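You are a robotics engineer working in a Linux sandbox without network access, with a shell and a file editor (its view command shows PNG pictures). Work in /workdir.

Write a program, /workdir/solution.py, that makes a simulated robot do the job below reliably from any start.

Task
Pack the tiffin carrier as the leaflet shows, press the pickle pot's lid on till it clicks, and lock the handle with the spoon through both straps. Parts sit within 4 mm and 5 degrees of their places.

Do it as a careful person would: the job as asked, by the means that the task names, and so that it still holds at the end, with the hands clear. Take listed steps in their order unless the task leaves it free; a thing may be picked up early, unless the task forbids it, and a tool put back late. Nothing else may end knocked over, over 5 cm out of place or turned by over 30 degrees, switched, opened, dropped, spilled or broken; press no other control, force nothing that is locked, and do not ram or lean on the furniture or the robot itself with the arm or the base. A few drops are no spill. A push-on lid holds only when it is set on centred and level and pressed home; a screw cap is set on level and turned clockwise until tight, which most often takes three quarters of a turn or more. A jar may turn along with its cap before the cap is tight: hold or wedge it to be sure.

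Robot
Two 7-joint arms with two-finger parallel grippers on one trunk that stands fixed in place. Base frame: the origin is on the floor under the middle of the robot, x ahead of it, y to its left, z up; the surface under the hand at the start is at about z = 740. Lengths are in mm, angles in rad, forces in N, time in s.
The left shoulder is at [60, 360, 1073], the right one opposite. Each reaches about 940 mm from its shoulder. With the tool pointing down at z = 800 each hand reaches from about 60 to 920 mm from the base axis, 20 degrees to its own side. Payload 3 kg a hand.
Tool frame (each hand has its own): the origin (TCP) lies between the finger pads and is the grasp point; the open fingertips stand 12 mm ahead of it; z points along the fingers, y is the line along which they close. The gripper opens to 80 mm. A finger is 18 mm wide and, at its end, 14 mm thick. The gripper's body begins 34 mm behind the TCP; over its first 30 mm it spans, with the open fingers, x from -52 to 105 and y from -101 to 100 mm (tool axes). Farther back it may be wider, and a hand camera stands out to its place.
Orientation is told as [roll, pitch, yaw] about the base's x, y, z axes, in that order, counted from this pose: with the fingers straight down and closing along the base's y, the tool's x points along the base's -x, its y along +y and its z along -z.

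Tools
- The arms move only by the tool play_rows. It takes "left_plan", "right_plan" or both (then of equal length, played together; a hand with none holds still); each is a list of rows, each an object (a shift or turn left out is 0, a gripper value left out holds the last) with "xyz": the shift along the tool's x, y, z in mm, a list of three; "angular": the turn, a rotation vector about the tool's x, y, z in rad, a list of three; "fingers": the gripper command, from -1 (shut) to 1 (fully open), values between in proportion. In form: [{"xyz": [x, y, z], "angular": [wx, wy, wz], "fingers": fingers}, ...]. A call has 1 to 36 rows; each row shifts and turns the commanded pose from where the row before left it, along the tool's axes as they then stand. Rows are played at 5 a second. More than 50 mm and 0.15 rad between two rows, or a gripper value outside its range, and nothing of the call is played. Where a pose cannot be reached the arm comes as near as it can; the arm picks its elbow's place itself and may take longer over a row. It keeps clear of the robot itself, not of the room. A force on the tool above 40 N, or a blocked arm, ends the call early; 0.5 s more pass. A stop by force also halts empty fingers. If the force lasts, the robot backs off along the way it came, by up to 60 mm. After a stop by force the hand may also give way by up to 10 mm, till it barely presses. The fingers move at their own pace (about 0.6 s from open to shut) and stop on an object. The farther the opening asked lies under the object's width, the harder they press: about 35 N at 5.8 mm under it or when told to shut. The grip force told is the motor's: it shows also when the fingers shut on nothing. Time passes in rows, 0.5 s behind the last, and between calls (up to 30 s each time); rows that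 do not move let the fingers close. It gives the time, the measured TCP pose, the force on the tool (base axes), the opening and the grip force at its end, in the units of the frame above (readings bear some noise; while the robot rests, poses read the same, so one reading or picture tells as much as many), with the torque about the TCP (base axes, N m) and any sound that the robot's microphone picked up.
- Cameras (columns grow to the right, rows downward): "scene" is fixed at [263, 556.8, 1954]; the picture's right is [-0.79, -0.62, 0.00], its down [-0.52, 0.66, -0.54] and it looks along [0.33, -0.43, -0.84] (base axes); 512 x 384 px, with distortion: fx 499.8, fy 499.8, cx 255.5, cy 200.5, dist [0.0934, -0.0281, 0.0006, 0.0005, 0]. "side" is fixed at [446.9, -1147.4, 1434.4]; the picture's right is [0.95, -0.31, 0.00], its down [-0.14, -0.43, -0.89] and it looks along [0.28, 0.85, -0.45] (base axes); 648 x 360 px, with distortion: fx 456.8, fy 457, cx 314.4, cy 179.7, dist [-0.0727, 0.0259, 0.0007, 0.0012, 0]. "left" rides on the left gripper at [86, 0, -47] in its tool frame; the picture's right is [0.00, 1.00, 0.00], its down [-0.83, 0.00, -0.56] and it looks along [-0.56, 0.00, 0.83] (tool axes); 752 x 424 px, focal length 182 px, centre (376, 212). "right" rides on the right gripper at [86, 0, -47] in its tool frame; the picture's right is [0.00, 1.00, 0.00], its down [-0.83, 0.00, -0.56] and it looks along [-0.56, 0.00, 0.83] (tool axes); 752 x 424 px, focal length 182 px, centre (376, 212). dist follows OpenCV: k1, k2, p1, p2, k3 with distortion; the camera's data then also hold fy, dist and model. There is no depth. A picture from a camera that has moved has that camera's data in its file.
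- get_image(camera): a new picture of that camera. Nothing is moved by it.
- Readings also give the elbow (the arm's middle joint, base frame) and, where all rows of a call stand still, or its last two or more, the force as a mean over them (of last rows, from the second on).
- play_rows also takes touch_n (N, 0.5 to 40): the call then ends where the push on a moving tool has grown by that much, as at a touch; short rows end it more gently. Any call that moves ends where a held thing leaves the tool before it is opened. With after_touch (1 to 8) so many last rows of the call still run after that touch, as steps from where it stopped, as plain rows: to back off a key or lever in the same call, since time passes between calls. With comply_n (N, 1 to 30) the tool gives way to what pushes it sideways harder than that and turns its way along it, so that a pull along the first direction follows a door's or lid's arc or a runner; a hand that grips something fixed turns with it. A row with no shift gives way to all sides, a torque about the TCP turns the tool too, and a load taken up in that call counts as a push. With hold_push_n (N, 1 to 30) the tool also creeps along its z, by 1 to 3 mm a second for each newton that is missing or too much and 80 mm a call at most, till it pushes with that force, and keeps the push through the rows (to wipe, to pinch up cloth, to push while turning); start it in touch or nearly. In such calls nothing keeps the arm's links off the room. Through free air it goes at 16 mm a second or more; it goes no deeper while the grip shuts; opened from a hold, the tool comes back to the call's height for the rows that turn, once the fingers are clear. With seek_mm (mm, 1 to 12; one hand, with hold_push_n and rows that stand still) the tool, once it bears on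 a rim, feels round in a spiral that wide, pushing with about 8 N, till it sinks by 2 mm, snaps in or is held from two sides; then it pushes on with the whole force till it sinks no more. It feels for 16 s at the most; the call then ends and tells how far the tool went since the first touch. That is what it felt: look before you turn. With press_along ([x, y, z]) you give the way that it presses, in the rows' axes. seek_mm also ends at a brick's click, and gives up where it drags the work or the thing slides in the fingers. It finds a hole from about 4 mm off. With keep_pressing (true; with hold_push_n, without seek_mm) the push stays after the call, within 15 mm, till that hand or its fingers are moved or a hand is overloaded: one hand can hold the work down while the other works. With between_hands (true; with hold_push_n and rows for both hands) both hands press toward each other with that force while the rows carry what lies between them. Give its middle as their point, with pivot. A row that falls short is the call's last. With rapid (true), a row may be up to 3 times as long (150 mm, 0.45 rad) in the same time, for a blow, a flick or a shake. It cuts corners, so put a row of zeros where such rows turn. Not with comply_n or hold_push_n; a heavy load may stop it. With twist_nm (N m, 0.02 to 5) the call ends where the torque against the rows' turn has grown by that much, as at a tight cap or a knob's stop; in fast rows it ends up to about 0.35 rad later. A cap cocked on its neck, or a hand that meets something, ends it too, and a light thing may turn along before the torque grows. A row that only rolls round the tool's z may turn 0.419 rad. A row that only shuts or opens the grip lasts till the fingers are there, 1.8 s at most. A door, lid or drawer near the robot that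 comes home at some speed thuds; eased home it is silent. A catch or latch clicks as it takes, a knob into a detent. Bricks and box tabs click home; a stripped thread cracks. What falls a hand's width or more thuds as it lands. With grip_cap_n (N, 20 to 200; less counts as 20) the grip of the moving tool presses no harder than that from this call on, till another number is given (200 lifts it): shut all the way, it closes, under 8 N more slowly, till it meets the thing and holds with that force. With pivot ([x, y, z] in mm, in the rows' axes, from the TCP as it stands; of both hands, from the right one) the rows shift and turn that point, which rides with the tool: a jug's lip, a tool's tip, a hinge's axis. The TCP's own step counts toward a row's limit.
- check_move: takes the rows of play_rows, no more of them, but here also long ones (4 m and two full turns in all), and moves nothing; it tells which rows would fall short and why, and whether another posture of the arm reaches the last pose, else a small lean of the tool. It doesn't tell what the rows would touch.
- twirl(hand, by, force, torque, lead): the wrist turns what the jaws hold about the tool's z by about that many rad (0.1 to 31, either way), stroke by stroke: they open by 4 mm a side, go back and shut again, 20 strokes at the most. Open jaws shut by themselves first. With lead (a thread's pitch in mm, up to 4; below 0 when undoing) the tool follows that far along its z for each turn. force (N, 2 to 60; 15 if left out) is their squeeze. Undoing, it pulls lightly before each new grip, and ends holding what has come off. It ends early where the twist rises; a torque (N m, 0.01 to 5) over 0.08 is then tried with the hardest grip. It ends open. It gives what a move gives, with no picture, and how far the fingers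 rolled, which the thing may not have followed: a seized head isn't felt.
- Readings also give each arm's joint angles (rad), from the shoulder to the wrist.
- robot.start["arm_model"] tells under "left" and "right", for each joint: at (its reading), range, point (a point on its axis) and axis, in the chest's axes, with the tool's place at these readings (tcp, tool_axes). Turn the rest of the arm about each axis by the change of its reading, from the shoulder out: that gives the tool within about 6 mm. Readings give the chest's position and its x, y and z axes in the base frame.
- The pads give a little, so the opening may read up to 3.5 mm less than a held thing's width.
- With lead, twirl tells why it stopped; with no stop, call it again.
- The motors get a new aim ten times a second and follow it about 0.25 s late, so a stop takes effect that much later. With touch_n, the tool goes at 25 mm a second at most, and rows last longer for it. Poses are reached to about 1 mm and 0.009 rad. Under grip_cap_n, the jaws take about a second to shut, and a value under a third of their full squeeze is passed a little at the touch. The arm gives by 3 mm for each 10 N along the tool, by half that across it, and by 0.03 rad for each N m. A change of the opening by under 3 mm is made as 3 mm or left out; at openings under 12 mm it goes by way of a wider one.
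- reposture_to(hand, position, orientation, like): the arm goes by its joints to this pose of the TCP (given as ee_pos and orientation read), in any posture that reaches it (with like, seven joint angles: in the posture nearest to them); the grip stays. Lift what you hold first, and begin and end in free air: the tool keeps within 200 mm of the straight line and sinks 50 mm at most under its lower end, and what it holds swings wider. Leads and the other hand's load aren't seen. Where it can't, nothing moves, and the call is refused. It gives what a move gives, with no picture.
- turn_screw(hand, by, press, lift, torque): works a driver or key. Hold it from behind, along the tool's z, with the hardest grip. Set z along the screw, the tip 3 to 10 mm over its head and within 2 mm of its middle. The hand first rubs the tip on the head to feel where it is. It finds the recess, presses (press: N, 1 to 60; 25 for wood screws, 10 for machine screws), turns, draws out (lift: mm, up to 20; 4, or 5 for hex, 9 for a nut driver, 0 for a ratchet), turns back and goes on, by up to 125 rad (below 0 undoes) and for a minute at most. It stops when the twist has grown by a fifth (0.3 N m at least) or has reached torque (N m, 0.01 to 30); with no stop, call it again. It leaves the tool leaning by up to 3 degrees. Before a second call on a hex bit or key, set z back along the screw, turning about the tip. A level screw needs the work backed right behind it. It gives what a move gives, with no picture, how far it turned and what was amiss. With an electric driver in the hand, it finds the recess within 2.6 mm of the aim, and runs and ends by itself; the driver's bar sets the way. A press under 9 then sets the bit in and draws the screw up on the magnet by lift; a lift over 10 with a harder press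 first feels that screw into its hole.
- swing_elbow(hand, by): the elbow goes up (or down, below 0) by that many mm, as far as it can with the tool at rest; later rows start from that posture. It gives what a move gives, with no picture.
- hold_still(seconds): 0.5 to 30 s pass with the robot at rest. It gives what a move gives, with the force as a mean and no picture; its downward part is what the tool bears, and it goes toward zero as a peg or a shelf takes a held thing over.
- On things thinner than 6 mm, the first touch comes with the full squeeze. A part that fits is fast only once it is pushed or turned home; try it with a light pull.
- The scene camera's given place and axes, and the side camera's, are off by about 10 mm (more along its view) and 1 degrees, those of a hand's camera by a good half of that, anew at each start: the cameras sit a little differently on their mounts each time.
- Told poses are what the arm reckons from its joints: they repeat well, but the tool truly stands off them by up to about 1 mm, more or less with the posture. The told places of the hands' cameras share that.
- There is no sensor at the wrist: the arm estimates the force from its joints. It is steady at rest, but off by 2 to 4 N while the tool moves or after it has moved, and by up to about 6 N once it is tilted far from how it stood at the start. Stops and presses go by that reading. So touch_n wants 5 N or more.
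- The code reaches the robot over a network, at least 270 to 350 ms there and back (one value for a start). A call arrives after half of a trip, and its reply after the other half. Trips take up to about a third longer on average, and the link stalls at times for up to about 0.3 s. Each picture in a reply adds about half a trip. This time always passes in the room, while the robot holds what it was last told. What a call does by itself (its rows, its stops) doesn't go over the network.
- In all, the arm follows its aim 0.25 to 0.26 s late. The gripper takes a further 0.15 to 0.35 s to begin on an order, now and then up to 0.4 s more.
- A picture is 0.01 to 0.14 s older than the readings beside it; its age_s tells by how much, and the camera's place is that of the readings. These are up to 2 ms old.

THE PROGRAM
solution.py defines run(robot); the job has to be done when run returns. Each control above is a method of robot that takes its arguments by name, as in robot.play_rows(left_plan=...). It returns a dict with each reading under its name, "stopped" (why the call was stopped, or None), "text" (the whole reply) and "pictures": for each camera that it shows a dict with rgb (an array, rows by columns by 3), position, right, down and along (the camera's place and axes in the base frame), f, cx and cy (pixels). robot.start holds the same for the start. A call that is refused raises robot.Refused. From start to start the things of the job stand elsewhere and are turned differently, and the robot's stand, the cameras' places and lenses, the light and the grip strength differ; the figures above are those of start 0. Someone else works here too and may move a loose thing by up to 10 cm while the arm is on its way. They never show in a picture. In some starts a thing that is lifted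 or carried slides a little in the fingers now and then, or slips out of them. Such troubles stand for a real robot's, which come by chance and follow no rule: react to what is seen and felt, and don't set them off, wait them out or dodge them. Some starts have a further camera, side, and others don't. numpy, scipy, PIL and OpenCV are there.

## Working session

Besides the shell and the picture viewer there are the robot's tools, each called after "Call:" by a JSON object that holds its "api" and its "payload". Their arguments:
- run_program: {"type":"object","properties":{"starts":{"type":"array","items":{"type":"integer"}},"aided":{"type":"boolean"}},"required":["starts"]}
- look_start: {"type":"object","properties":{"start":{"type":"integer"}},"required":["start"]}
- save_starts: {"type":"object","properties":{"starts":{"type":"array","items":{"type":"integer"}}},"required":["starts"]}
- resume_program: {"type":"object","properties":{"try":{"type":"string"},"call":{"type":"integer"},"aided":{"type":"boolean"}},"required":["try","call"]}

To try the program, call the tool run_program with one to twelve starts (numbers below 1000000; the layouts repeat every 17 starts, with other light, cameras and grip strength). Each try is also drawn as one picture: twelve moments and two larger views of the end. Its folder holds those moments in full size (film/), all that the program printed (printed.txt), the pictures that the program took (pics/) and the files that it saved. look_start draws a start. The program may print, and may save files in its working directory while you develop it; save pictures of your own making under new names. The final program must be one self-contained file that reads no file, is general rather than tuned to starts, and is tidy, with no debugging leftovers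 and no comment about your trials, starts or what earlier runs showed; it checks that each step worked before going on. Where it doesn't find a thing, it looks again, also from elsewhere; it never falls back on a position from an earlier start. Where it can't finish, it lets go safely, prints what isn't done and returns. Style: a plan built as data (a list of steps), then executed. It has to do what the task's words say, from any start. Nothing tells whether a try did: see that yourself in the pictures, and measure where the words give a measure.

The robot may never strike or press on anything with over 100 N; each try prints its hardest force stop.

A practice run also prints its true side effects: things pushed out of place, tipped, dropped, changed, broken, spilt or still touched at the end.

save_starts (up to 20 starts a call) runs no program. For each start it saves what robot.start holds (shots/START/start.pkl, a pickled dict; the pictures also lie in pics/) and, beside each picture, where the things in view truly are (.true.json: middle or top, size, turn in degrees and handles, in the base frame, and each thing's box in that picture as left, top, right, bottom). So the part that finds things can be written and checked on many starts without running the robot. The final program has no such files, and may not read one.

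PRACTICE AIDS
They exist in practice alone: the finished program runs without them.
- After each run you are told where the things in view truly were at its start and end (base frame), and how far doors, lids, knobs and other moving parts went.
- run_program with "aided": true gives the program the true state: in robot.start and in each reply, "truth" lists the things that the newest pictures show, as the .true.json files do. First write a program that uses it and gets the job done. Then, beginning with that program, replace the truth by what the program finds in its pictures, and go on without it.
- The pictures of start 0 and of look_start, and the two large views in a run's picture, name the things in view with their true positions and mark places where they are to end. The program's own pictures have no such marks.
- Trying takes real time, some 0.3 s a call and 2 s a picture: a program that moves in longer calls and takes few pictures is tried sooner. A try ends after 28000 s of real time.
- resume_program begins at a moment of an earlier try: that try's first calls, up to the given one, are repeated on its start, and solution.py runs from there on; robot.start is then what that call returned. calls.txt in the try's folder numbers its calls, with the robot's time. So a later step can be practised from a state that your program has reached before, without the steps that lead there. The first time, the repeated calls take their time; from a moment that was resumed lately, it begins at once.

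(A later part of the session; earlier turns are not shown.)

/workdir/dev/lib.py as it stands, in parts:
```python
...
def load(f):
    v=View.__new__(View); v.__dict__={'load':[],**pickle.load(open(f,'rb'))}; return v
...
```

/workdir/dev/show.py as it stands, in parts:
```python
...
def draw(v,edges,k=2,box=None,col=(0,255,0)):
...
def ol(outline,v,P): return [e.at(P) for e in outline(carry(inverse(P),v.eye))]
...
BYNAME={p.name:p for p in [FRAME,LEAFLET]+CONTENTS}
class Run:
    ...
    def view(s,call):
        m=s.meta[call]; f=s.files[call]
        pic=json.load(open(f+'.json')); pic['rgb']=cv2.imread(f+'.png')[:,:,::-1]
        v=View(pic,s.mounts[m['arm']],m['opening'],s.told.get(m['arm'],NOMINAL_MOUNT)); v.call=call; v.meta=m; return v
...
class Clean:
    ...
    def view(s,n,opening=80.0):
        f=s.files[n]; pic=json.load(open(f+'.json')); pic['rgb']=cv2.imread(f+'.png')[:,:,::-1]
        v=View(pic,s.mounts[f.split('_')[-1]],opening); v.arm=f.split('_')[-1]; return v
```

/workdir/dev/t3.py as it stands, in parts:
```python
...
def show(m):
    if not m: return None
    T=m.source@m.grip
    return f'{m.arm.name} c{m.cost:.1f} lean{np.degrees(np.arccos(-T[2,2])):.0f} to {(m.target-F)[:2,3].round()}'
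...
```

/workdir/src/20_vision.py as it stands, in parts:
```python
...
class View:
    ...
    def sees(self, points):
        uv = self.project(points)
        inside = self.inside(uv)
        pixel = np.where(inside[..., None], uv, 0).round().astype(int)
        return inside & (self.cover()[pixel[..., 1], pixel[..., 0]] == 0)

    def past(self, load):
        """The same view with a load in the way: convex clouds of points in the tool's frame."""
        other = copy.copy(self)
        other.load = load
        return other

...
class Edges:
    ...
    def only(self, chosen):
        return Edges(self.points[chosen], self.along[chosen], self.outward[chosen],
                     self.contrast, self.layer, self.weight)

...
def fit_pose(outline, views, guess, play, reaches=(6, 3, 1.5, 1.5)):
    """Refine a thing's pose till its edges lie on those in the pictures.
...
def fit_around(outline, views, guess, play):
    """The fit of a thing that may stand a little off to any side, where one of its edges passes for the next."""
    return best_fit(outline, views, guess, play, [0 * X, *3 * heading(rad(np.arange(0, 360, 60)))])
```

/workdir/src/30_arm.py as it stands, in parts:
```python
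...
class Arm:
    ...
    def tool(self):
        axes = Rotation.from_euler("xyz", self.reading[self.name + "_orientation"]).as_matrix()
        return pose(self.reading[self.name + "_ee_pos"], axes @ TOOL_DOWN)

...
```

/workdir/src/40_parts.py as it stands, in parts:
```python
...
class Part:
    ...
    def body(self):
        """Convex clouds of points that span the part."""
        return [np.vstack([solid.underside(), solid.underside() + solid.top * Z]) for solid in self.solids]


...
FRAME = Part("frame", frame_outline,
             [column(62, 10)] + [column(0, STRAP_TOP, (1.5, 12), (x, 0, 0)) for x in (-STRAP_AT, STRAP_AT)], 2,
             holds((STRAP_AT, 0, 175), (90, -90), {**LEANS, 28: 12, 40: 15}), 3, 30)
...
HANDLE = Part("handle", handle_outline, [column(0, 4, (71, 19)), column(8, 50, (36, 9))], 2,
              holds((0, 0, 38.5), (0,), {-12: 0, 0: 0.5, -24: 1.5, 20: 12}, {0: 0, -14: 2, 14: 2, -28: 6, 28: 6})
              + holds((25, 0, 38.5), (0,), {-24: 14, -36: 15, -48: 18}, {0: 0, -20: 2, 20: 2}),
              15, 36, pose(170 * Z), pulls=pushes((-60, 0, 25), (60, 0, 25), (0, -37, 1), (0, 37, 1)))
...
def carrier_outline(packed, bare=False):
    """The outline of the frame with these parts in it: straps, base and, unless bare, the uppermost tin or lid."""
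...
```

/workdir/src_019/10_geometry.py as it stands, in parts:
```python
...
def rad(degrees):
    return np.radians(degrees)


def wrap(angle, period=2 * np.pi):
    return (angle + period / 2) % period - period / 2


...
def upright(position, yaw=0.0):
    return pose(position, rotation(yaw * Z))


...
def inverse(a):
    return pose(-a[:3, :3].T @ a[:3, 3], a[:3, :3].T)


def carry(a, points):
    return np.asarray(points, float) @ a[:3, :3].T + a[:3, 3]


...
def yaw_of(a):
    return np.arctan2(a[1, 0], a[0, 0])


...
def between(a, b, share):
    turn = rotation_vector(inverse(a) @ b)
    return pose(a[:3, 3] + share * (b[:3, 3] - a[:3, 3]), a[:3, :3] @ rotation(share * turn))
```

```bash
cd /workdir && sed -n 1,349p src/40_parts.py | grep -n "def frame_outline" -A62; grep -n "def carrier_outline" -A22 src/*.py; grep -n "gauge\|TROUBLE\|MOVED" runs/060_start400021/log.txt | sed -n '/handle/,$p' | head -5; sed -n '/===== 9/,/===== 10/p' runs/060_start400021/log.txt | cut -c1-200 | head -90
```

```text
142:def frame_outline(eye, filled=0.0, low=14.0):
143-    """Edges of the frame, filled with tins up to a height; the straps from low upward."""
144-    base = facing(circle(62.0, 4.0, 120, **STEEL), eye, low=0.05 if filled else -1)
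145-    edges = [base.only(np.abs(base.points[:, 1]) > 14)] + strap_outline(eye, -1, low) + strap_outline(eye, 1, low)
146-    return [not_behind(part, eye, in_drum(TIN_RADIUS + 0.5, 8, filled)) for part in edges] if filled else edges
147-
148-
149-def leaflet_outline(eye):
150-    """The leaflet is a tent of card.  Its origin lies in the middle of its front edge."""
151-    edges = [line((0, -205, 1), (0, 205, 1), -X, 8, **STEEL)]
152-    for sign in (-1, 1):
153-        foot, ridge = np.array([0, sign * 210, 0]), np.array([96, sign * 210, 265])
154-        knee = foot + 0.15 * (ridge - foot)
155-        edges += [line(foot, knee, sign * Y, 4, weight=2, **STEEL), line(knee, ridge, sign * Y, 10)]
156-    return edges
157-
158-
159-@dataclass
160-class Solid:
161-    """An upright column with a rounded, oblong footprint."""
162-    place: np.ndarray
163-    half: tuple
164-    rounding: float
165-    top: float
166-
167-    def at(self, place):
168-        return Solid(place @ self.place, self.half, self.rounding, self.top)
169-
170-    @property
171-    def summit(self):
172-        return self.place[2, 3] + self.top
173-
174-    def offsets(self, points):
175-        """How far points lie beside the column, and how far above it."""
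176-        x, y, z = np.moveaxis(points - self.place[:3, 3], -1, 0)
177-        cos, sin = np.cos(yaw_of(self.place)), np.sin(yaw_of(self.place))
178-        along, across = np.abs(cos * x + sin * y) - self.half[0], np.abs(cos * y - sin * x) - self.half[1]
179-        return np.hypot(np.maximum(along, 0), np.maximum(across, 0)) - self.rounding, z - self.top
180-
181-    def distance(self, points):
182-        beside, above = self.offsets(points)
183-        return np.hypot(np.maximum(beside, 0), np.maximum(above, 0)) + np.minimum(np.maximum(beside, above), 0)
184-
185-    def underside(self):
186-        """Points spread over the footprint."""
187-        reach = np.add(self.half, self.rounding)
188-        grid = box_corners(*(np.linspace(-r, r, int(r / 9) + 2) for r in reach), (0,))
189-        over = np.maximum(np.abs(grid[:, :2]) - self.half, 0)
190-        grid[:, :2] -= np.sign(grid[:, :2]) * unit(over) * np.maximum(norm(over) - self.rounding, 0)[:, None]
191-        return carry(self.place, grid)
192-
193-
194-def column(radius, top, half=(0, 0), at=(0, 0, 0)):
195-    return Solid(pose(at), half, radius, top)
196-
197-
198-@dataclass(eq=False)
199-class Hold:
200-    """A way to hold a part: the tool's pose in the part's frame and what speaks against it."""
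201-    grip: np.ndarray
202-    cost: float = 0.0
203-
204-
src/40_parts.py:320:def carrier_outline(packed, bare=False):
src/40_parts.py-321-    """The outline of the frame with these parts in it: straps, base and, unless bare, the uppermost tin or lid."""
src/40_parts.py-322-    tiers = [part for part in TINS + [LID] if part in packed]
src/40_parts.py-323-
src/40_parts.py-324-    def outline(eye):
src/40_parts.py-325-        if not tiers:
src/40_parts.py-326-            return frame_outline(eye)
src/40_parts.py-327-        top = tiers[-1]
src/40_parts.py-328-        edges = [] if bare else [edges.at(top.seat) for edges in top.outline(eye - top.seat[:3, 3])]
src/40_parts.py-329-        return edges + frame_outline(eye, top.seat[2, 3] + top.solids[0].top - 3)
src/40_parts.py-330-
src/40_parts.py-331-    return outline
src/40_parts.py-332-
src/40_parts.py-333-
src/40_parts.py-334-def straps_outline(eye):
src/40_parts.py-335-    """The straps' heads over the packed tins."""
src/40_parts.py-336-    return frame_outline(eye, 150, 150)
src/40_parts.py-337-
src/40_parts.py-338-
src/40_parts.py-339-def head_outline(eye):
src/40_parts.py-340-    """The top of the packed carrier: straps, lid and handle."""
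src/40_parts.py-341-    return straps_outline(eye) + [edges.at(part.seat) for part in (LID, HANDLE)
src/40_parts.py-342-                                  for edges in part.outline(eye - part.seat[:3, 3])]
211:[337 543s] TROUBLE the handle does not go in
222:[365 587s]    gauge outline d [0.6 2.8 0.4] [ 0.   0.  -3.8] 0.72/155 [740.4  91.1 740.4] y-108.0 t0.0 TRUE [739, 91, 837] z740 y74 t0
223:[365 587s]    gauge outline d [-0.  -2.1  0. ] [0.  0.  1.8] 0.60/98 [738.4  91.8 740.4] y-106.2 t0.0 TRUE [739, 91, 837] z740 y74 t0
225:[367 589s]    gauge outline d [0.1 2.  0.3] [ 0.   0.  -1.8] 0.72/228 [740.3  91.1 740.3] y-108.0 t0.0 TRUE [739, 91, 837] z740 y74 t0
226:[367 589s]    gauge outline d [-0.  -2.1  0. ] [0.  0.  1.8] 0.66/152 [738.3  91.8 740.3] y-106.2 t0.0 TRUE [739, 91, 837] z740 y74 t0
[286 471s] ===== 9 slip the handle over both straps
[286 471s] TAKE handle right lean -0.0 cost 7.9 to [736.6  93.1 910. ] y70.3 t0.0
[290 480s]    take handle d [-0.   0.3  0. ] [ 0.  0. -0.] 0.98/185 [ 811.3 -324.6  740. ] y60.1 t0.0 TRUE [812, -325, 765] z740 y60 t0
[292 483s]    take handle d [0.2 0.  0.2] [0.  0.  0.1] 0.99/343 [ 811.3 -324.4  740.2] y60.1 t0.0 TRUE [812, -325, 765] z740 y60 t0
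[294 486s]    take handle d [ 0.1 -0.   0.3] [0. 0. 0.] 0.93/485 [ 811.4 -324.4  740.3] y60.2 t0.0 TRUE [812, -325, 765] z740 y60 t0
[298 492s]    held [ 0.6  2.2 -0.4] [ 1.  -0.1  0.1] 0.97/133 disp2.5 o15.7 at [ 811.8 -324.7  754.7] y60.4 t0.3 TRUE [811, -324, 779] z754 y60 t1
[300 499s]    held [ 0.2  0.1 -0.4] [0.3 0.3 0. ] 0.93/125 disp0.9 o15.7 at [680.  113.2 913.4] y70.1 t0.2 TRUE [680, 112, 938] z913 y70 t0
[300 499s]    gauge outline d [-1.5  0.1  0.2] [0.  0.  0.4] 0.69/98 [737.2  94.5 740.2] y-109.3 t0.0 TRUE [738, 94, 837] z740 y71 t0
[300 499s]    gauge outline d [-0.1 -0.4  0. ] [0.  0.  0.6] 0.66/59 [736.9  94.8 740.2] y-108.7 t0.0 TRUE [738, 94, 837] z740 y71 t0
[302 501s]    held [-0.1  0.5 -0. ] [ 0.9  0.1 -0.2] 0.87/114 disp0.8 o15.5 at [736.9  95.3 946.9] y71.6 t0.4 TRUE [737, 94, 972] z947 y71 t1
[302 501s]    gauge outline d [-0.2  1.2 -0.7] [ 0.   0.  -0.3] 0.71/170 [738.1  94.5 739.3] y-109.0 t0.0 TRUE [738, 93, 837] z740 y71 t0
[302 501s]    gauge outline d [-0.  -0.9  0. ] [0.  0.  0.7] 0.72/108 [737.3  94.9 739.3] y-108.3 t0.0 TRUE [738, 93, 837] z740 y71 t0
[304 504s]    held [-0.   0.5 -0.1] [ 1.   0.  -0.2] 0.85/113 disp0.8 o15.5 at [737.   95.1 941.2] y71.6 t0.1 TRUE [737, 94, 966] z940 y71 t1
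[304 504s]    gauge outline d [ 0.2  0.8 -0.6] [ 0.   0.  -0.8] 0.73/254 [738.   94.4 739.4] y-109.1 t0.0 TRUE [738, 93, 837] z740 y71 t0
[304 504s]    gauge outline d [-0.3 -1.1  0. ] [0.  0.  2.7] 0.61/143 [737.   95.  739.4] y-106.4 t0.0 TRUE [738, 93, 837] z740 y71 t0
[306 506s]    held [-0.1  0.7 -0.1] [ 1.   0.1 -0.1] 0.84/111 disp0.9 o15.5 at [737.3  94.3 928.1] y73.6 t0.1 TRUE [737, 93, 953] z927 y73 t1
[307 509s]    STOP stopped in row 3 (right hand): the force on the tool changed by as muc [421.5, 450.2, 1081.3] [739.7, 92.5, 964.6]
[308 509s]    held [-0.   0.4 -0.1] [ 0.6  0.1 -0.3] 0.85/115 disp0.8 o15.5 at [738.   95.2 925.8] y73.4 t0.2 TRUE [738, 94, 951] z925 y73 t1
[309 511s]    STOP stopped in row 3 (right hand): the force on the tool changed by as muc [421.5, 450.2, 1081.4] [739.8, 92.1, 965.1]
[310 511s]    held [-0.   0.3 -0.1] [ 0.6  0.1 -0.3] 0.84/113 disp0.7 o15.5 at [737.7  94.7 926.6] y73.7 t0.1 TRUE [738, 93, 951] z926 y73 t0
[313 514s]    held [-0.1  0.4 -0. ] [ 0.7  0.1 -0.1] 0.94/126 disp0.7 o15.5 at [678.1 112.6 912.2] y73.8 t0.1 TRUE [678, 111, 937] z912 y73 t1
[313 514s]    gauge outline d [ 0.6  1.8 -0.2] [ 0.   0.  -2.8] 0.65/102 [738.6  93.9 739.8] y-109.2 t0.0 TRUE [738, 93, 837] z740 y71 t0
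[313 514s]    gauge outline d [-0.  -0.7  0. ] [0.  0.  0.2] 0.69/69 [738.   94.2 739.8] y-109.0 t0.0 TRUE [738, 93, 837] z740 y71 t0
[315 517s]    held [-0.   0.6 -0.1] [ 0.9  0.  -0.1] 0.84/111 disp0.8 o15.5 at [737.7  93.7 946.5] y71.0 t0.1 TRUE [738, 92, 971] z946 y71 t1
[315 517s]    gauge outline d [-0.4  1.6 -1.2] [0. 0. 0.] 0.56/136 [739.7  94.  738.8] y-109.0 t0.0 TRUE [738, 92, 837] z740 y72 t0
[315 517s]    gauge outline d [ 0.1 -2.3  0. ] [0.  0.  1.1] 0.53/75 [737.5  94.7 738.8] y-107.9 t0.0 TRUE [738, 92, 837] z740 y72 t0
[317 519s]    held [ 0.   0.6 -0.2] [ 0.9  0.  -0.1] 0.84/110 disp0.8 o15.5 at [737.4  94.8 941.2] y71.9 t0.1 TRUE [738, 94, 966] z940 y72 t1
[317 519s]    gauge outline d [ 0.   2.3 -1.2] [ 0.   0.  -0.6] 0.57/203 [739.6  94.  738.8] y-108.5 t0.0 TRUE [738, 92, 837] z740 y72 t0
[317 519s]    gauge outline d [ 0.8 -2.1  0. ] [0.  0.  3.9] 0.57/142 [737.4  93.9 738.8] y-104.6 t0.0 TRUE [738, 92, 837] z740 y72 t0
[319 522s]    held [-0.   0.6 -0.1] [0.8 0.  0. ] 0.86/114 disp0.8 o15.5 at [737.9  94.2 928.9] y75.4 t0.1 TRUE [738, 93, 954] z928 y75 t1
[320 524s]    STOP stopped in row 3 (right hand): the force on the tool changed by as muc [421.5, 450.3, 1081.3] [739.9, 90.9, 966.0]
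[321 524s]    held [-0.   0.5 -0.1] [ 0.7  0.1 -0.1] 0.82/108 disp0.7 o15.5 at [738.1  93.4 927.3] y75.2 t0.1 TRUE [738, 92, 952] z927 y75 t1
[322 526s]    STOP stopped in row 3 (right hand): the force on the tool changed by as muc [421.5, 450.2, 1081.3] [740.1, 91.8, 965.5]
[323 526s]    held [-0.1  0.5 -0.1] [ 0.6  0.1 -0.1] 0.87/115 disp0.6 o15.5 at [738.   94.3 926.8] y75.0 t0.4 TRUE [738, 93, 952] z926 y75 t1
[326 530s]    held [-0.   0.5 -0. ] [ 0.6  0.  -0.1] 0.94/126 disp0.6 o15.5 at [677.6 108.4 911.3] y76.0 t0.6 TRUE [678, 107, 936] z910 y76 t1
[326 530s]    gauge outline d [0.6 2.4 0.3] [ 0.  0. -4.] 0.52/75 [739.5  92.7 740.3] y-108.6 t0.0 TRUE [738, 92, 837] z740 y72 t0
[326 530s]    gauge outline d [ 0.  -1.8  0. ] [0.  0.  0.8] 0.63/66 [737.8  93.3 740.3] y-107.8 t0.0 TRUE [738, 92, 837] z740 y72 t0
[328 532s]    held [-0.1  0.4 -0.3] [ 0.6  0.2 -0.1] 0.83/111 disp0.8 o15.5 at [737.6  93.2 947.1] y72.2 t0.2 TRUE [738, 92, 972] z947 y72 t1
[328 532s]    gauge outline d [-0.4  2.7 -0.6] [ 0.   0.  -0.7] 0.52/129 [740.5  92.8 739.4] y-108.6 t0.0 TRUE [739, 91, 837] z740 y73 t0
[328 532s]    gauge outline d [ 0.2 -3.1  0. ] [0.  0.  1.5] 0.52/76 [737.5  93.7 739.4] y-107.0 t0.0 TRUE [739, 91, 837] z740 y73 t0
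[330 534s]    held [-0.1  0.4 -0.2] [ 0.6  0.1 -0.1] 0.83/110 disp0.7 o15.5 at [738.   93.4 941. ] y72.7 t0.3 TRUE [738, 92, 966] z941 y72 t1
[330 534s]    gauge outline d [1.4 3.5 0.4] [0.  0.  0.4] 0.53/212 [740.4  91.3 740.4] y-106.6 t0.0 TRUE [739, 91, 837] z740 y73 t0
[330 534s]    gauge outline d [-0.3 -2.8  0. ] [0.  0.  2.4] 0.56/131 [737.8  92.4 740.4] y-104.2 t0.0 TRUE [739, 91, 837] z740 y73 t0
[332 537s]    held [-0.1  0.5 -0.2] [ 0.7  0.2 -0. ] 0.85/113 disp0.8 o15.5 at [738.1  92.5 928.5] y76.1 t0.2 TRUE [738, 91, 953] z928 y76 t1
[333 539s]    STOP stopped in row 3 (right hand): the force on the tool changed by as muc [421.6, 450.2, 1081.3] [739.9, 90.0, 965.3]
[334 539s]    held [-0.  -0.5 -0.4] [-0.5  0.1 -0.3] 0.86/115 disp1.2 o15.4 at [737.8  92.  926.7] y75.9 t0.2 TRUE [739, 91, 951] z926 y75 t0
[335 541s]    STOP stopped in row 3 (right hand): the force on the tool changed by as muc [421.7, 450.2, 1081.3] [739.9, 90.3, 964.3]
[336 541s]    held [-0.1 -0.7 -0.4] [-0.7  0.3 -0.4] 0.88/117 disp1.5 o15.4 at [737.2  92.5 925.7] y75.9 t0.2 TRUE [738, 91, 950] z925 y75 t1
[337 543s] TROUBLE the handle does not go in
[340 549s]    held [-0.2 -0.7 -0.2] [-0.5  0.2 -0.3] 0.97/132 disp1.3 o15.4 at [ 810.4 -325.2  754.6] y59.9 t0.1 TRUE [811, -327, 779] z754 y59 t1
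[342 554s]    STOP stopped in row 11 (right hand): the force on the tool changed by as mu [421.5, 450.2, 1081.4] [812.6, -326.3, 779.2]
[346 559s]    locate handle d [ 0.1  0.1 -0. ] [ 0.2  0.2 -0.1] 0.98/160 [ 811.4 -324.2  740. ] y60.1 t0.3 TRUE [812, -325, 765] z740 y60 t0
[350 563s]    locate handle d [0.1 0.3 0. ] [ 0.3  0.2 -0. ] 0.98/491 [ 811.3 -324.1  740. ] y60.2 t0.4 TRUE [812, -325, 765] z740 y60 t0
[352 567s] TAKE handle right lean -0.0 cost 7.7 to [737.8  92.4 910. ] y75.8 t0.0
[355 570s]    take handle d [-0.5 -0.2  0.5] [ 0.   0.  -0.1] 0.96/214 [ 811.2 -324.6  740.5] y60.1 t0.0 TRUE [812, -325, 765] z740 y60 t0
[357 573s]    take handle d [0.3 0.  0.2] [0.  0.  0.1] 0.98/397 [ 811.3 -324.4  740.2] y60.1 t0.0 TRUE [812, -325, 765] z740 y60 t0
[359 576s]    take handle d [0.1 0.  0.3] [ 0.  0. -0.] 0.97/554 [ 811.3 -324.2  740.3] y60.1 t0.0 TRUE [812, -325, 765] z740 y60 t0
[363 581s]    held [1.1 1.4 0.3] [ 0.6 -0.1  0.1] 0.98/127 disp1.9 o15.8 at [ 810.8 -325.3  753.2] y60.0 t0.4 TRUE [811, -325, 778] z753 y60 t0
[365 587s]    held [ 0.   0.1 -0. ] [ 0. -0.  0.] 0.93/120 disp0.1 o15.8 at [771.6  54.4 966.5] y76.1 t0.3 TRUE [772, 53, 991] z965 y76 t0
[365 587s]    gauge outline d [0.6 2.8 0.4] [ 0.   0.  -3.8] 0.72/155 [740.4  91.1 740.4] y-108.0 t0.0 TRUE [739, 91, 837] z740 y74 t0
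[365 587s]    gauge outline d [-0.  -2.1  0. ] [0.  0.  1.8] 0.60/98 [738.4  91.8 740.4] y-106.2 t0.0 TRUE [739, 91, 837] z740 y74 t0
[367 589s]    held [ 0.1 -0.  -0.1] [-0.  0. -0.] 0.75/91 disp0.1 o15.8 at [738.8  92.3 946.4] y74.0 t0.4 TRUE [740, 91, 971] z946 y74 t0
[367 589s]    gauge outline d [0.1 2.  0.3] [ 0.   0.  -1.8] 0.72/228 [740.3  91.1 740.3] y-108.0 t0.0 TRUE [739, 91, 837] z740 y74 t0
[367 589s]    gauge outline d [-0.  -2.1  0. ] [0.  0.  1.8] 0.66/152 [738.3  91.8 740.3] y-106.2 t0.0 TRUE [739, 91, 837] z740 y74 t0
[369 592s]    held [ 0.1  0.  -0.1] [0.1 0.  0. ] 0.77/94 disp0.2 o15.8 at [738.4  92.  941.5] y73.5 t0.3 TRUE [739, 91, 966] z941 y73 t0
[369 592s]    gauge outline d [0.2 2.1 0.4] [ 0.   0.  -1.8] 0.73/305 [740.3  91.1 740.4] y-108.0 t0.0 TRUE [739, 91, 837] z740 y74 t0
[369 592s]    gauge outline d [-0.  -2.1  0. ] [0.  0.  1.8] 0.71/205 [738.3  91.7 740.4] y-106.1 t0.0 TRUE [739, 91, 837] z740 y74 t0
[371 595s]    held [ 0.   0.1 -0. ] [ 0.1  0.  -0. ] 0.82/102 disp0.1 o15.8 at [738.9  91.6 928. ] y74.0 t0.2 TRUE [739, 91, 953] z928 y74 t0
[373 597s]    held [ 0.   0.  -0.1] [ 0.1  0.1 -0.1] 0.84/105 disp0.2 o15.7 at [738.3  91.8 919.1] y74.0 t0.2 TRUE [739, 91, 944] z919 y74 t0
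[374 601s]    STOP stopped in row 14 (right hand): the force on the tool changed by as mu [421.5, 450.2, 1081.3] [739.2, 89.2, 947.7]
[378 606s]    locate handle d [ 0.1  0.4 -0.2] [-0.3  0.1 -0. ] 0.86/90 [737.9  91.9 909.8] y73.8 t0.3 TRUE [738, 91, 935] z910 y74 t0
[382 609s]    locate handle d [-0.1  0.4 -0.2] [-0.3  0.1  0. ] 0.80/279 [737.8  91.8 909.8] y73.9 t0.4 TRUE [738, 91, 935] z910 y74 t0
[382 609s] ===== 10 lock the handle with the spoon through both straps
```

```bash
cd /workdir && cat > /tmp/v.py <<'E'
exec(open('/workdir/dev/show.py').read())
R=Run('060_start400021')
ims=[]
for call in (300,302,304):
    v=R.view(call); m=v.meta
    part=BYNAME[m['load'][0]]
    v=v.past([carry(inverse(m['load'][1]),c) for c in part.body()])
    packed=[BYNAME[n] for n in m['packed']]
    fs=[f for f in R.fits if f[0]==304 and f[1]=='gauge']
    for f,col in zip(fs,((0,255,0),(0,0,255))):
        E=ol(carrier_outline(packed,True),v,f[4])
        E=[e.only(v.sees(e.points)) for e in E]
        ims.append(draw(v,E,k=2,box=(126,100,626,424),col=col))
cv2.imwrite('/workdir/view/a.png',np.vstack([np.hstack(ims[i:i+2]) for i in (0,2,4)]))
E
python3 /tmp/v.py; sed -n 105,142p src/40_parts.py
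```

```text
def bowl_outline(eye):
    angles = np.linspace(-2.6, 2.6, 44)
    return [Edges((22.1, 15, 0) * heading(angles) + (BOWL_AT, 0, 0.4),
                  unit((22.1, 15, 0) * heading(angles + np.pi / 2)), heading(angles), **STEEL)]


def spoon_outline(eye):
    """The spoon's origin lies on the upper face of its stem."""
    edges = bowl_outline(eye) + [line((SPOON_TIP, -1, 0), (SPOON_TIP, 1, 0), -X, 1, weight=2, **STEEL)]
    for sign in (-1, 1):
        edges += [line((-88, sign * 5, 0), (53, sign * 5, 0), sign * Y, 3, **STEEL),
                  line((-99, sign * 2, 0), (-91, sign * 4.7, 0), sign * Y, 1.5, **STEEL)]
    return edges


def strap_outline(eye, sign, low):
    """One strap from this height up.  Its flanks mirror the room, but its narrow top faces are bright."""
    corners = [(-11.8, low), (-11.8, 185), (-4.5, STRAP_TOP), (4.5, STRAP_TOP), (11.8, 185), (11.8, low)]
    front = 1.5 * np.sign(eye[0] - sign * STRAP_AT)
    edges = []
    for a, b in zip(corners, corners[1:]):
        a, b = np.array([sign * STRAP_AT, *a]), np.array([sign * STRAP_AT, *b])
        along = unit(b - a)
        outward = np.cross(X, along)
        turned_to_eye = np.dot(outward, unit(eye - a))
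        if outward[2] > 0.1 and turned_to_eye > 0.2:
            edges += [line(a + along + x * X, b - along + x * X, x * X, count=7, weight=2, **STEEL)
                      for x in (-1.5, 1.5)]
        else:
            face = -front if turned_to_eye > 0 else front
            edges.append(line(a + along + face * X, b - along + face * X, outward + face * X / 3,
                              6 if norm(b - a) > 30 else 2, weight=0.6))
    return edges


def frame_outline(eye, filled=0.0, low=14.0):
```

View /workdir/view/a.png

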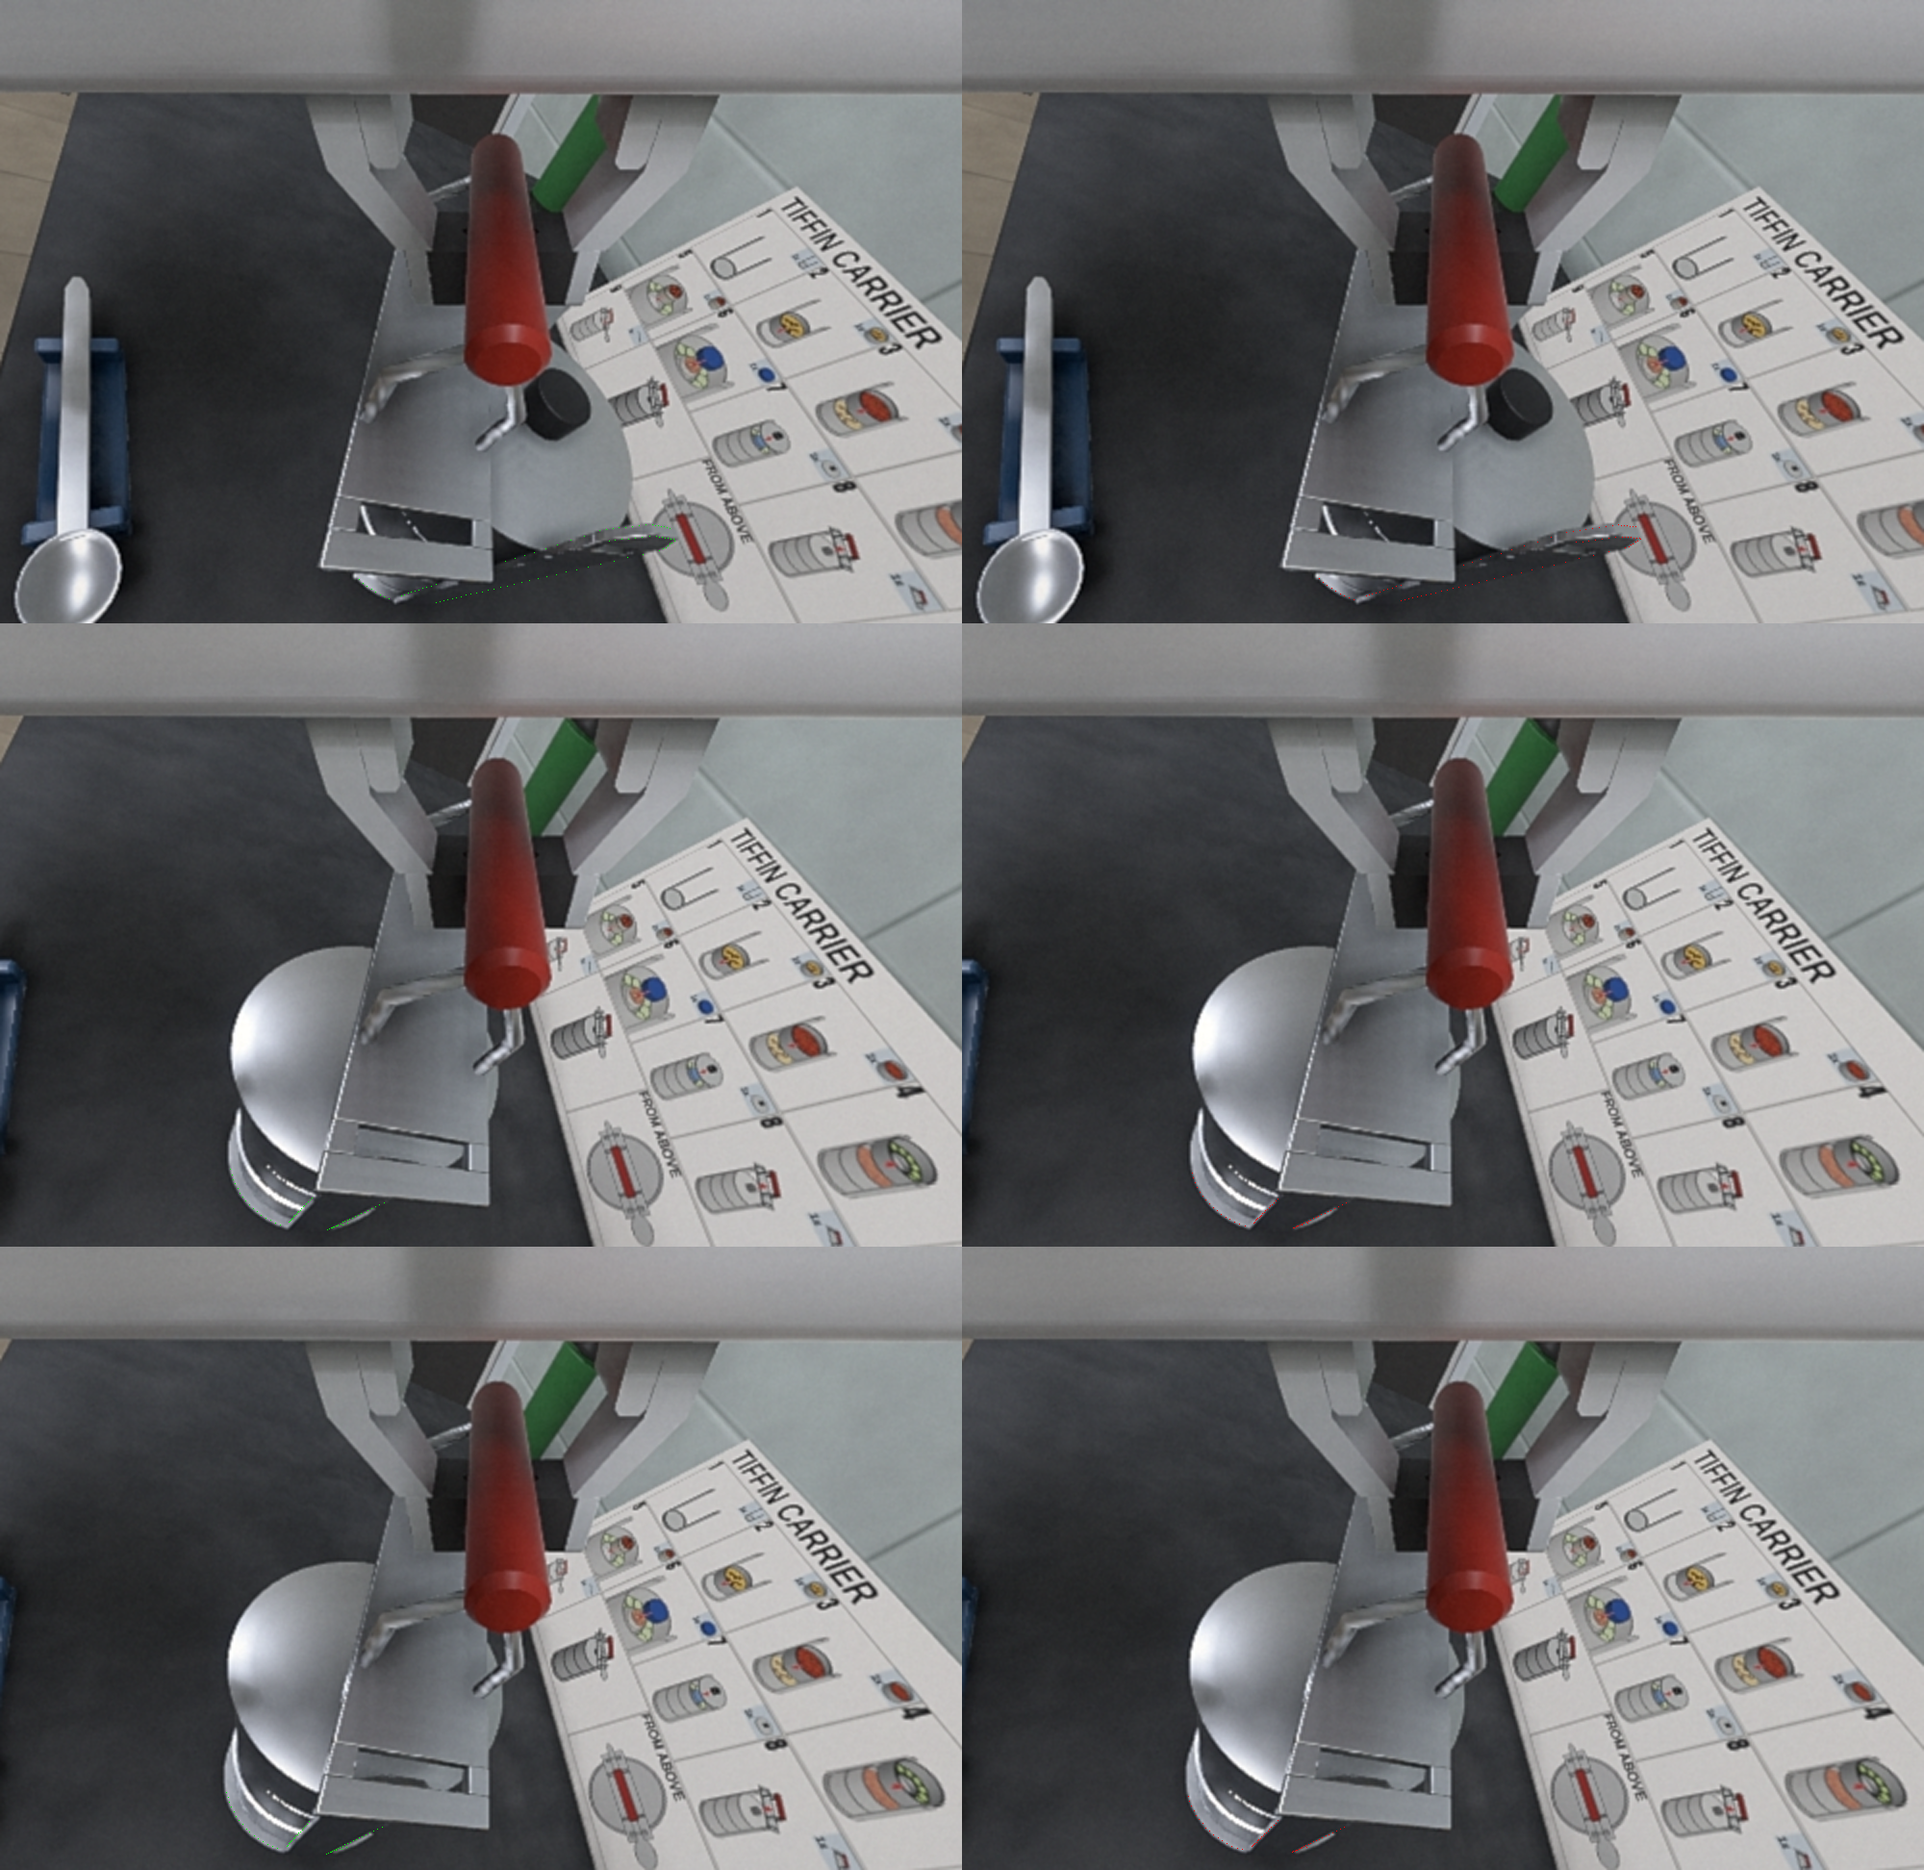

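```bash
cd /workdir && cat > dev/ev_handle.py <<'E'
exec(open('/workdir/dev/show.py').read())
import os,sys
from multiprocessing import Pool
np.set_printoptions(precision=2,suppress=True,linewidth=200)
def cases(d):
    out=[]
    try: R=Run(d.split('/')[-1])
    except Exception as e: return out
    R.dir=d; seen=set()
    for call,who,vs,guess,place,play in R.fits:
        if who!='gauge' or len(vs)!=3 or not play[5] or call in seen: continue
        seen.add(call)
        m=R.meta[vs[-1]]
        if not m['load'] or m['load'][0]!='handle': continue
        try: views=[R.view(c) for c in vs]
        except Exception: continue
        part=HANDLE
        views=[v.past([carry(inverse(v.meta['load'][1]),c) for c in part.body()]) for v in views]
        held=views[-1].tool@inverse(m['load'][1])
        for v in views: v.meta=None
        T=m['truth']
        first=R.meta[vs[0]]['places']['frame'] if 'frame' in R.meta[vs[0]]['places'] else R.meta[vs[0]]['places'][FRAME.name]
        if 'tiffin handle' not in T: continue
        out.append(dict(run=d.split('/')[-1],call=call,packed=m['packed'],views=views,first=first,held=held,
              frame=upright((*T['tiffin frame']['centre'][:2],740),rad(T['tiffin frame']['yaw'])),
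              handle=upright((*T['tiffin handle']['centre'][:2],740),rad(T['tiffin handle']['yaw'])),lid=T['tiffin lid']['centre'][:2]))
    return out
if __name__=='__main__':
    ds=[d for d in sorted(glob.glob('/workdir/runs/0[3-6]*')) if os.path.exists(d+'/meta.pk') and os.path.exists(d+'/state_1.st')]
    with Pool(8) as p: C=sum(p.map(cases,ds),[])
    print(len(ds),len(C)); pickle.dump(C,open('/tmp/handle.pk','wb'))
E
python3 dev/ev_handle.py; grep -n "HANDLE = " -A8 src/40_parts.py; grep -n "def handle_outline" -A22 src/40_parts.py; for d in runs/0[3-6]*; do [ -f $d/log.txt ] && n=$(sed -n '/===== 9/,/===== 10/p' $d/log.txt | grep -c STOP) && [ $n -gt 1 ] && echo $d $n; done; nproc
```

```text
56 51
298:HANDLE = Part("handle", handle_outline, [column(0, 4, (71, 19)), column(8, 50, (36, 9))], 2,
299-              holds((0, 0, 38.5), (0,), {-12: 0, 0: 0.5, -24: 1.5, 20: 12}, {0: 0, -14: 2, 14: 2, -28: 6, 28: 6})
300-              + holds((25, 0, 38.5), (0,), {-24: 14, -36: 15, -48: 18}, {0: 0, -20: 2, 20: 2}),
301-              15, 36, pose(170 * Z), pulls=pushes((-60, 0, 25), (60, 0, 25), (0, -37, 1), (0, 37, 1)))
302-SPOON = Part("spoon", spoon_outline, [column(5, 1, (95, 0)), column(15, 1, (7, 0), (BOWL_AT, 0, 0))], 1,
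303-             holds((BOWL_AT, 0, 0), (180,), {15: 0, 22: 0.2}) + holds((BOWL_AT, 0, 8), (180,), {10: 30}),
304-             27.5, 46, pose((12, 0, 177)), heights=(20.5, 4.5),
305-             pulls=pulls((BOWL_AT, 0, 8), (0, 180), 20))
306-SPOON_REST = column(0, 18, (60, 16), (0, 0, -SPOON.heights[0]))
80:def handle_outline(eye):
81-    top, edges = 3.4, []
82-    for sign in (-1, 1):
83-        end = top if sign * eye[0] < 71 else 0.5
84-        edges += [line((-69, sign * 19, top), (69, sign * 19, top), sign * Y, 3, **STEEL),
85-                  line((sign * 71, -17, end), (sign * 71, 17, end), sign * X, **STEEL)]
86-        if sign * eye[0] > 57.3:
87-            edges.append(line((sign * 64, -11, top), (sign * 64, 11, top), -sign * X, **STEEL))
88-        if sign * eye[0] < 64:
89-            edges.append(line((sign * 57.3, -11, top), (sign * 57.3, 11, top), sign * X, **STEEL))
90-
91-    def in_grip(p):
92-        return (np.abs(p[..., 0]) < 46) & (np.hypot(p[..., 1], p[..., 2] - 42) < 10)
93-
94-    return [not_behind(part, eye, in_grip) for part in edges] + [grip_outline(eye)]
95-
96-
97-def handle_side_outline(eye):
98-    """What shows of the handle when it lies on its side: the plate's narrow upper face and the grip."""
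99-    edges = [grip_outline(eye)]
100-    for sign in (-1, 1):
101-        face = 2 + 2.2 * sign
102-        edges += [line((-69, -18.6, face), (69, -18.6, face), sign * Z, 3, **STEEL),
runs/033_start37 2
runs/033_start54 2
runs/037_start66 2
runs/037_start71 2
runs/047_start96 2
runs/053_start300011 2
runs/054_start6 28
runs/054_start8 3
runs/057_start6 2
runs/059_start400003 2
runs/059_start400006 4
runs/060_start400013 3
runs/060_start400021 8
2
```

```bash
cd /workdir && cat > dev/ev_handle2.py <<'E'
exec(open('/workdir/dev/show.py').read())
np.set_printoptions(precision=1,suppress=True,linewidth=200)
C=pickle.load(open('/tmp/handle.pk','rb')); res={}
def flat(P): return upright((*P[:2,3],740),yaw_of(P))
def err(c,place):
    est=inverse(flat(place))@flat(c['held']); true=inverse(c['frame'])@c['handle']
    if abs(wrap(yaw_of(place)-yaw_of(c['frame']),2*np.pi))>2: true=inverse(c['frame']@upright((0,0,0),np.pi))@c['handle']
    d=est[:2,3]-true[:2,3]; a=wrap(yaw_of(est)-yaw_of(true),np.pi)
    return d[0],d[1],np.degrees(a),abs(d[1])+abs(a)*60
def around_yaw(o,V,g,play,reaches=(6,3,1.5,1.5)):
    return max((fit_pose(o,V,g@upright((0,0,0),rad(a)),play,reaches) for a in(0,-2,2)),key=lambda f:f.share)
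for c in C:
    packed=[BYNAME[n] for n in c['packed']]; V=c['views']; o=carrier_outline(packed); b=carrier_outline(packed,True)
    j=fit_around(o,V,c['first'],(4,4,2,0,0,.04)).place
    out={'prior':c['first'],'joint':j}
    f=fit_pose(b,V,j,(2,2,0,0,0,.03)); out['bare']=f.place if f.share>.45 else j; out['half']=between(j,out['bare'],.5)
    f=fit_pose(b,V,j,(2,2,0,0,0,.03),(3,1.5,1.5)); out['bare3']=f.place if f.share>.45 else j
    f=fit_pose(b,V,j,(2,2,0,0,0,.03),(2,1.5,1.5)); out['bare2']=f.place if f.share>.45 else j
    f=fit_pose(b,V,j,(2,2,0,0,0,0)); out['noyaw']=f.place if f.share>.45 else j
    f=fit_pose(b,V,j,(2,2,0,0,0,.005)); out['stiff']=f.place if f.share>.45 else j
    f=fit_pose(b,V,c['first'],(2,2,1,0,0,.01),(3,1.5,1.5)); out['fromprior']=f.place if f.share>.45 else j
    f=fit_around(b,V,j,(2,2,0,0,0,.03)); out['around']=f.place if f.share>.45 else j
    for k,P in out.items(): res.setdefault(k,[]).append(err(c,P))
    print(c['run'],c['call'],np.array([res[k][-1][3] for k in out]),flush=True)
    for v in V: v.layers={}
for k,v in res.items():
    v=np.array(v); print(f'{k:10}','rms',np.sqrt((v**2).mean(0)).round(2).tolist(),'worst x',np.sort(abs(v[:,0]))[-4:],'worst strap y',np.sort(v[:,3])[-6:])
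E
time python3 dev/ev_handle2.py
```

```text
033_start31 308 [1.  3.2 1.7 2.4 1.8 1.9 3.  2.9 1.4 3.5]
033_start36 359 [0.7 1.2 0.  0.6 0.  0.  0.7 0.2 0.1 0.1]
033_start37 347 [0.9 1.7 0.8 1.2 0.8 0.8 1.6 1.4 0.7 0.7]
033_start47 311 [0.5 0.5 0.9 0.4 0.9 0.9 0.4 0.3 0.6 0.9]
033_start50 366 [1.  0.8 0.8 0.8 0.8 0.8 0.8 0.8 0.8 0.8]
033_start52 309 [0.4 0.1 0.7 0.4 0.7 0.7 0.5 0.6 0.7 0.7]
033_start54 333 [1.6 1.9 1.4 1.6 1.5 1.5 1.8 1.7 1.3 2.7]
033_start55 368 [1.8 1.  0.9 0.9 0.9 0.9 0.9 0.9 0.7 0.9]
033_start56 310 [0.9 1.3 0.7 1.  0.7 0.7 0.8 0.7 0.9 1.9]
033_start57 311 [0.4 0.2 0.2 0.2 0.2 0.2 0.2 0.2 0.2 0.2]
033_start58 310 [1.  1.3 0.9 1.1 0.9 0.9 0.7 0.8 0.8 0.8]
033_start62 310 [1.8 0.8 1.3 1.  1.3 1.3 0.9 1.1 1.4 1.3]
037_start63 311 [1.1 1.4 0.3 0.9 0.3 1.9 1.6 0.8 0.5 0.2]
037_start64 334 [2.8 3.2 1.  2.1 1.  1.  3.  2.7 1.2 1.4]
037_start65 357 [0.3 0.9 1.2 0.9 1.2 1.3 1.3 1.5 1.  1.3]
037_start66 333 [1.4 1.1 0.7 0.9 0.7 0.7 0.9 0.8 0.7 0.7]
037_start67 310 [0.8 1.9 0.6 1.  0.6 0.6 1.6 0.8 0.7 0.6]
037_start68 308 [0.9 1.  0.8 0.1 0.8 0.8 0.7 0.2 0.7 0.7]
037_start69 311 [0.8 1.  1.1 1.  1.1 1.1 0.8 1.  1.  1. ]
037_start70 350 [0.4 1.2 0.9 1.  0.9 0.9 1.  0.9 0.7 0.9]
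037_start71 404 [0.4 0.7 0.5 0.6 0.4 0.4 0.4 0.4 0.4 1.8]
037_start72 310 [2.  0.9 0.2 0.6 0.2 0.2 0.6 0.4 0.3 0.2]
037_start73 323 [0.5 0.6 0.2 0.3 0.2 0.2 0.2 0.1 0.1 0.2]
037_start74 327 [1.7 0.6 0.3 0.4 0.3 0.3 0.4 0.3 0.4 0.3]
047_start1015 314 [1.7 2.  0.4 1.2 0.4 0.4 1.7 0.8 0.3 0.4]
047_start500028 373 [1.  1.  0.6 0.8 0.6 0.6 0.7 0.7 0.6 0.6]
047_start94 291 [1.5 0.5 0.5 0.5 0.5 0.5 0.5 0.5 0.5 0.4]
047_start96 326 [0.8 1.2 1.2 1.2 1.2 1.2 1.2 1.2 1.2 1.1]
049_start200012 394 [0.5 0.5 0.5 0.4 0.6 0.6 0.8 0.7 0.5 0.5]
054_start0 397 [0.4 1.9 0.3 0.9 0.3 0.3 2.1 1.3 0.5 0.3]
054_start10 419 [1.8 0.9 1.  1.  1.  1.  1.  1.  1.  1. ]
054_start6 958 [1.  2.2 0.8 1.3 0.8 0.8 1.7 1.3 0.9 0.8]
054_start8 582 [1.8 1.1 1.  1.  1.  1.  1.  1.  0.9 0.9]
059_start400003 328 [0.6 4.7 3.  3.8 3.  3.  3.9 3.8 0.4 3.7]
059_start400006 371 [9.3 7.2 0.9 4.1 1.7 1.8 7.2 7.2 7.2 0.9]
059_start400006 382 [6.8 7.3 1.3 4.3 2.7 3.  7.3 7.3 7.3 0.5]
060_start400006 371 [1.7 1.6 0.9 0.9 0.9 0.9 1.3 1.  0.7 0.9]
060_start400012 329 [0.7 0.9 0.7 0.8 0.7 0.7 0.7 0.7 0.8 0.8]
060_start400013 353 [0.5 2.2 1.  1.6 1.2 1.1 1.3 1.2 0.5 2. ]
060_start400014 326 [1.2 0.3 0.7 0.5 0.7 0.7 0.6 0.7 0.6 0.8]
060_start400015 304 [1.3 1.  0.1 0.5 0.1 0.1 0.7 0.2 0.6 0.2]
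060_start400016 306 [1.  1.2 0.7 0.9 0.7 0.7 0.9 0.8 0.7 0.5]
060_start400017 302 [0.9 0.4 0.2 0.3 0.2 0.2 0.2 0.2 0.2 0.2]
060_start400018 393 [0.6 0.3 0.4 0.3 0.4 0.4 0.3 0.3 0.4 0.5]
060_start400019 322 [1.3 0.6 0.2 0.3 0.2 0.2 0.3 0.1 0.2 0.2]
060_start400020 330 [1.4 2.2 1.7 1.7 1.7 1.7 2.3 2.3 1.5 1.7]
060_start400021 304 [2.3 1.  3.3 1.3 1.1 1.  1.6 1.5 1.7 3.5]
060_start400021 317 [2.8 2.4 2.3 1.  1.3 2.6 2.4 1.  2.7 2.5]
060_start400021 330 [3.8 1.7 3.7 1.4 0.9 0.9 0.1 0.2 1.7 0.7]
060_start400021 369 [2.  4.7 0.7 2.6 0.7 0.7 4.3 3.8 0.6 0.7]
060_start400023 306 [1.4 1.1 1.5 1.3 1.5 1.5 1.5 1.5 1.5 1.3]
prior      rms [0.89, 1.17, 0.98, 2.12] worst x [2.  2.1 2.3 2.5] worst strap y [2.3 2.8 2.8 3.8 6.8 9.3]
joint      rms [0.8, 1.19, 1.03, 2.17] worst x [1.6 1.6 1.6 1.8] worst strap y [3.2 3.2 4.7 4.7 7.2 7.3]
bare       rms [0.75, 0.55, 0.71, 1.2] worst x [1.4 1.5 1.6 1.8] worst strap y [1.7 1.7 2.3 3.  3.3 3.7]
half       rms [0.76, 0.75, 0.75, 1.44] worst x [1.5 1.6 1.6 1.8] worst strap y [2.1 2.4 2.6 3.8 4.1 4.3]
bare3      rms [0.77, 0.56, 0.57, 1.05] worst x [1.4 1.6 1.6 1.8] worst strap y [1.5 1.7 1.7 1.8 2.7 3. ]
bare2      rms [0.79, 0.63, 0.6, 1.14] worst x [1.4 1.5 1.6 2. ] worst strap y [1.8 1.9 1.9 2.6 3.  3. ]
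noyaw      rms [0.77, 1.07, 1.03, 2.05] worst x [1.5 1.6 1.6 1.8] worst strap y [3.  3.  3.9 4.3 7.2 7.3]
stiff      rms [0.74, 1.02, 0.96, 1.93] worst x [1.4 1.5 1.6 1.6] worst strap y [2.7 2.9 3.8 3.8 7.2 7.3]
fromprior  rms [0.69, 0.98, 0.76, 1.7] worst x [1.4 1.4 1.4 1.7] worst strap y [1.5 1.7 1.7 2.7 7.2 7.3]
around     rms [0.72, 0.69, 0.7, 1.32] worst x [1.3 1.4 1.5 1.6] worst strap y [2.  2.5 2.7 3.5 3.5 3.7]
real	0m49.040s
user	0m48.492s
sys	0m0.637s
```

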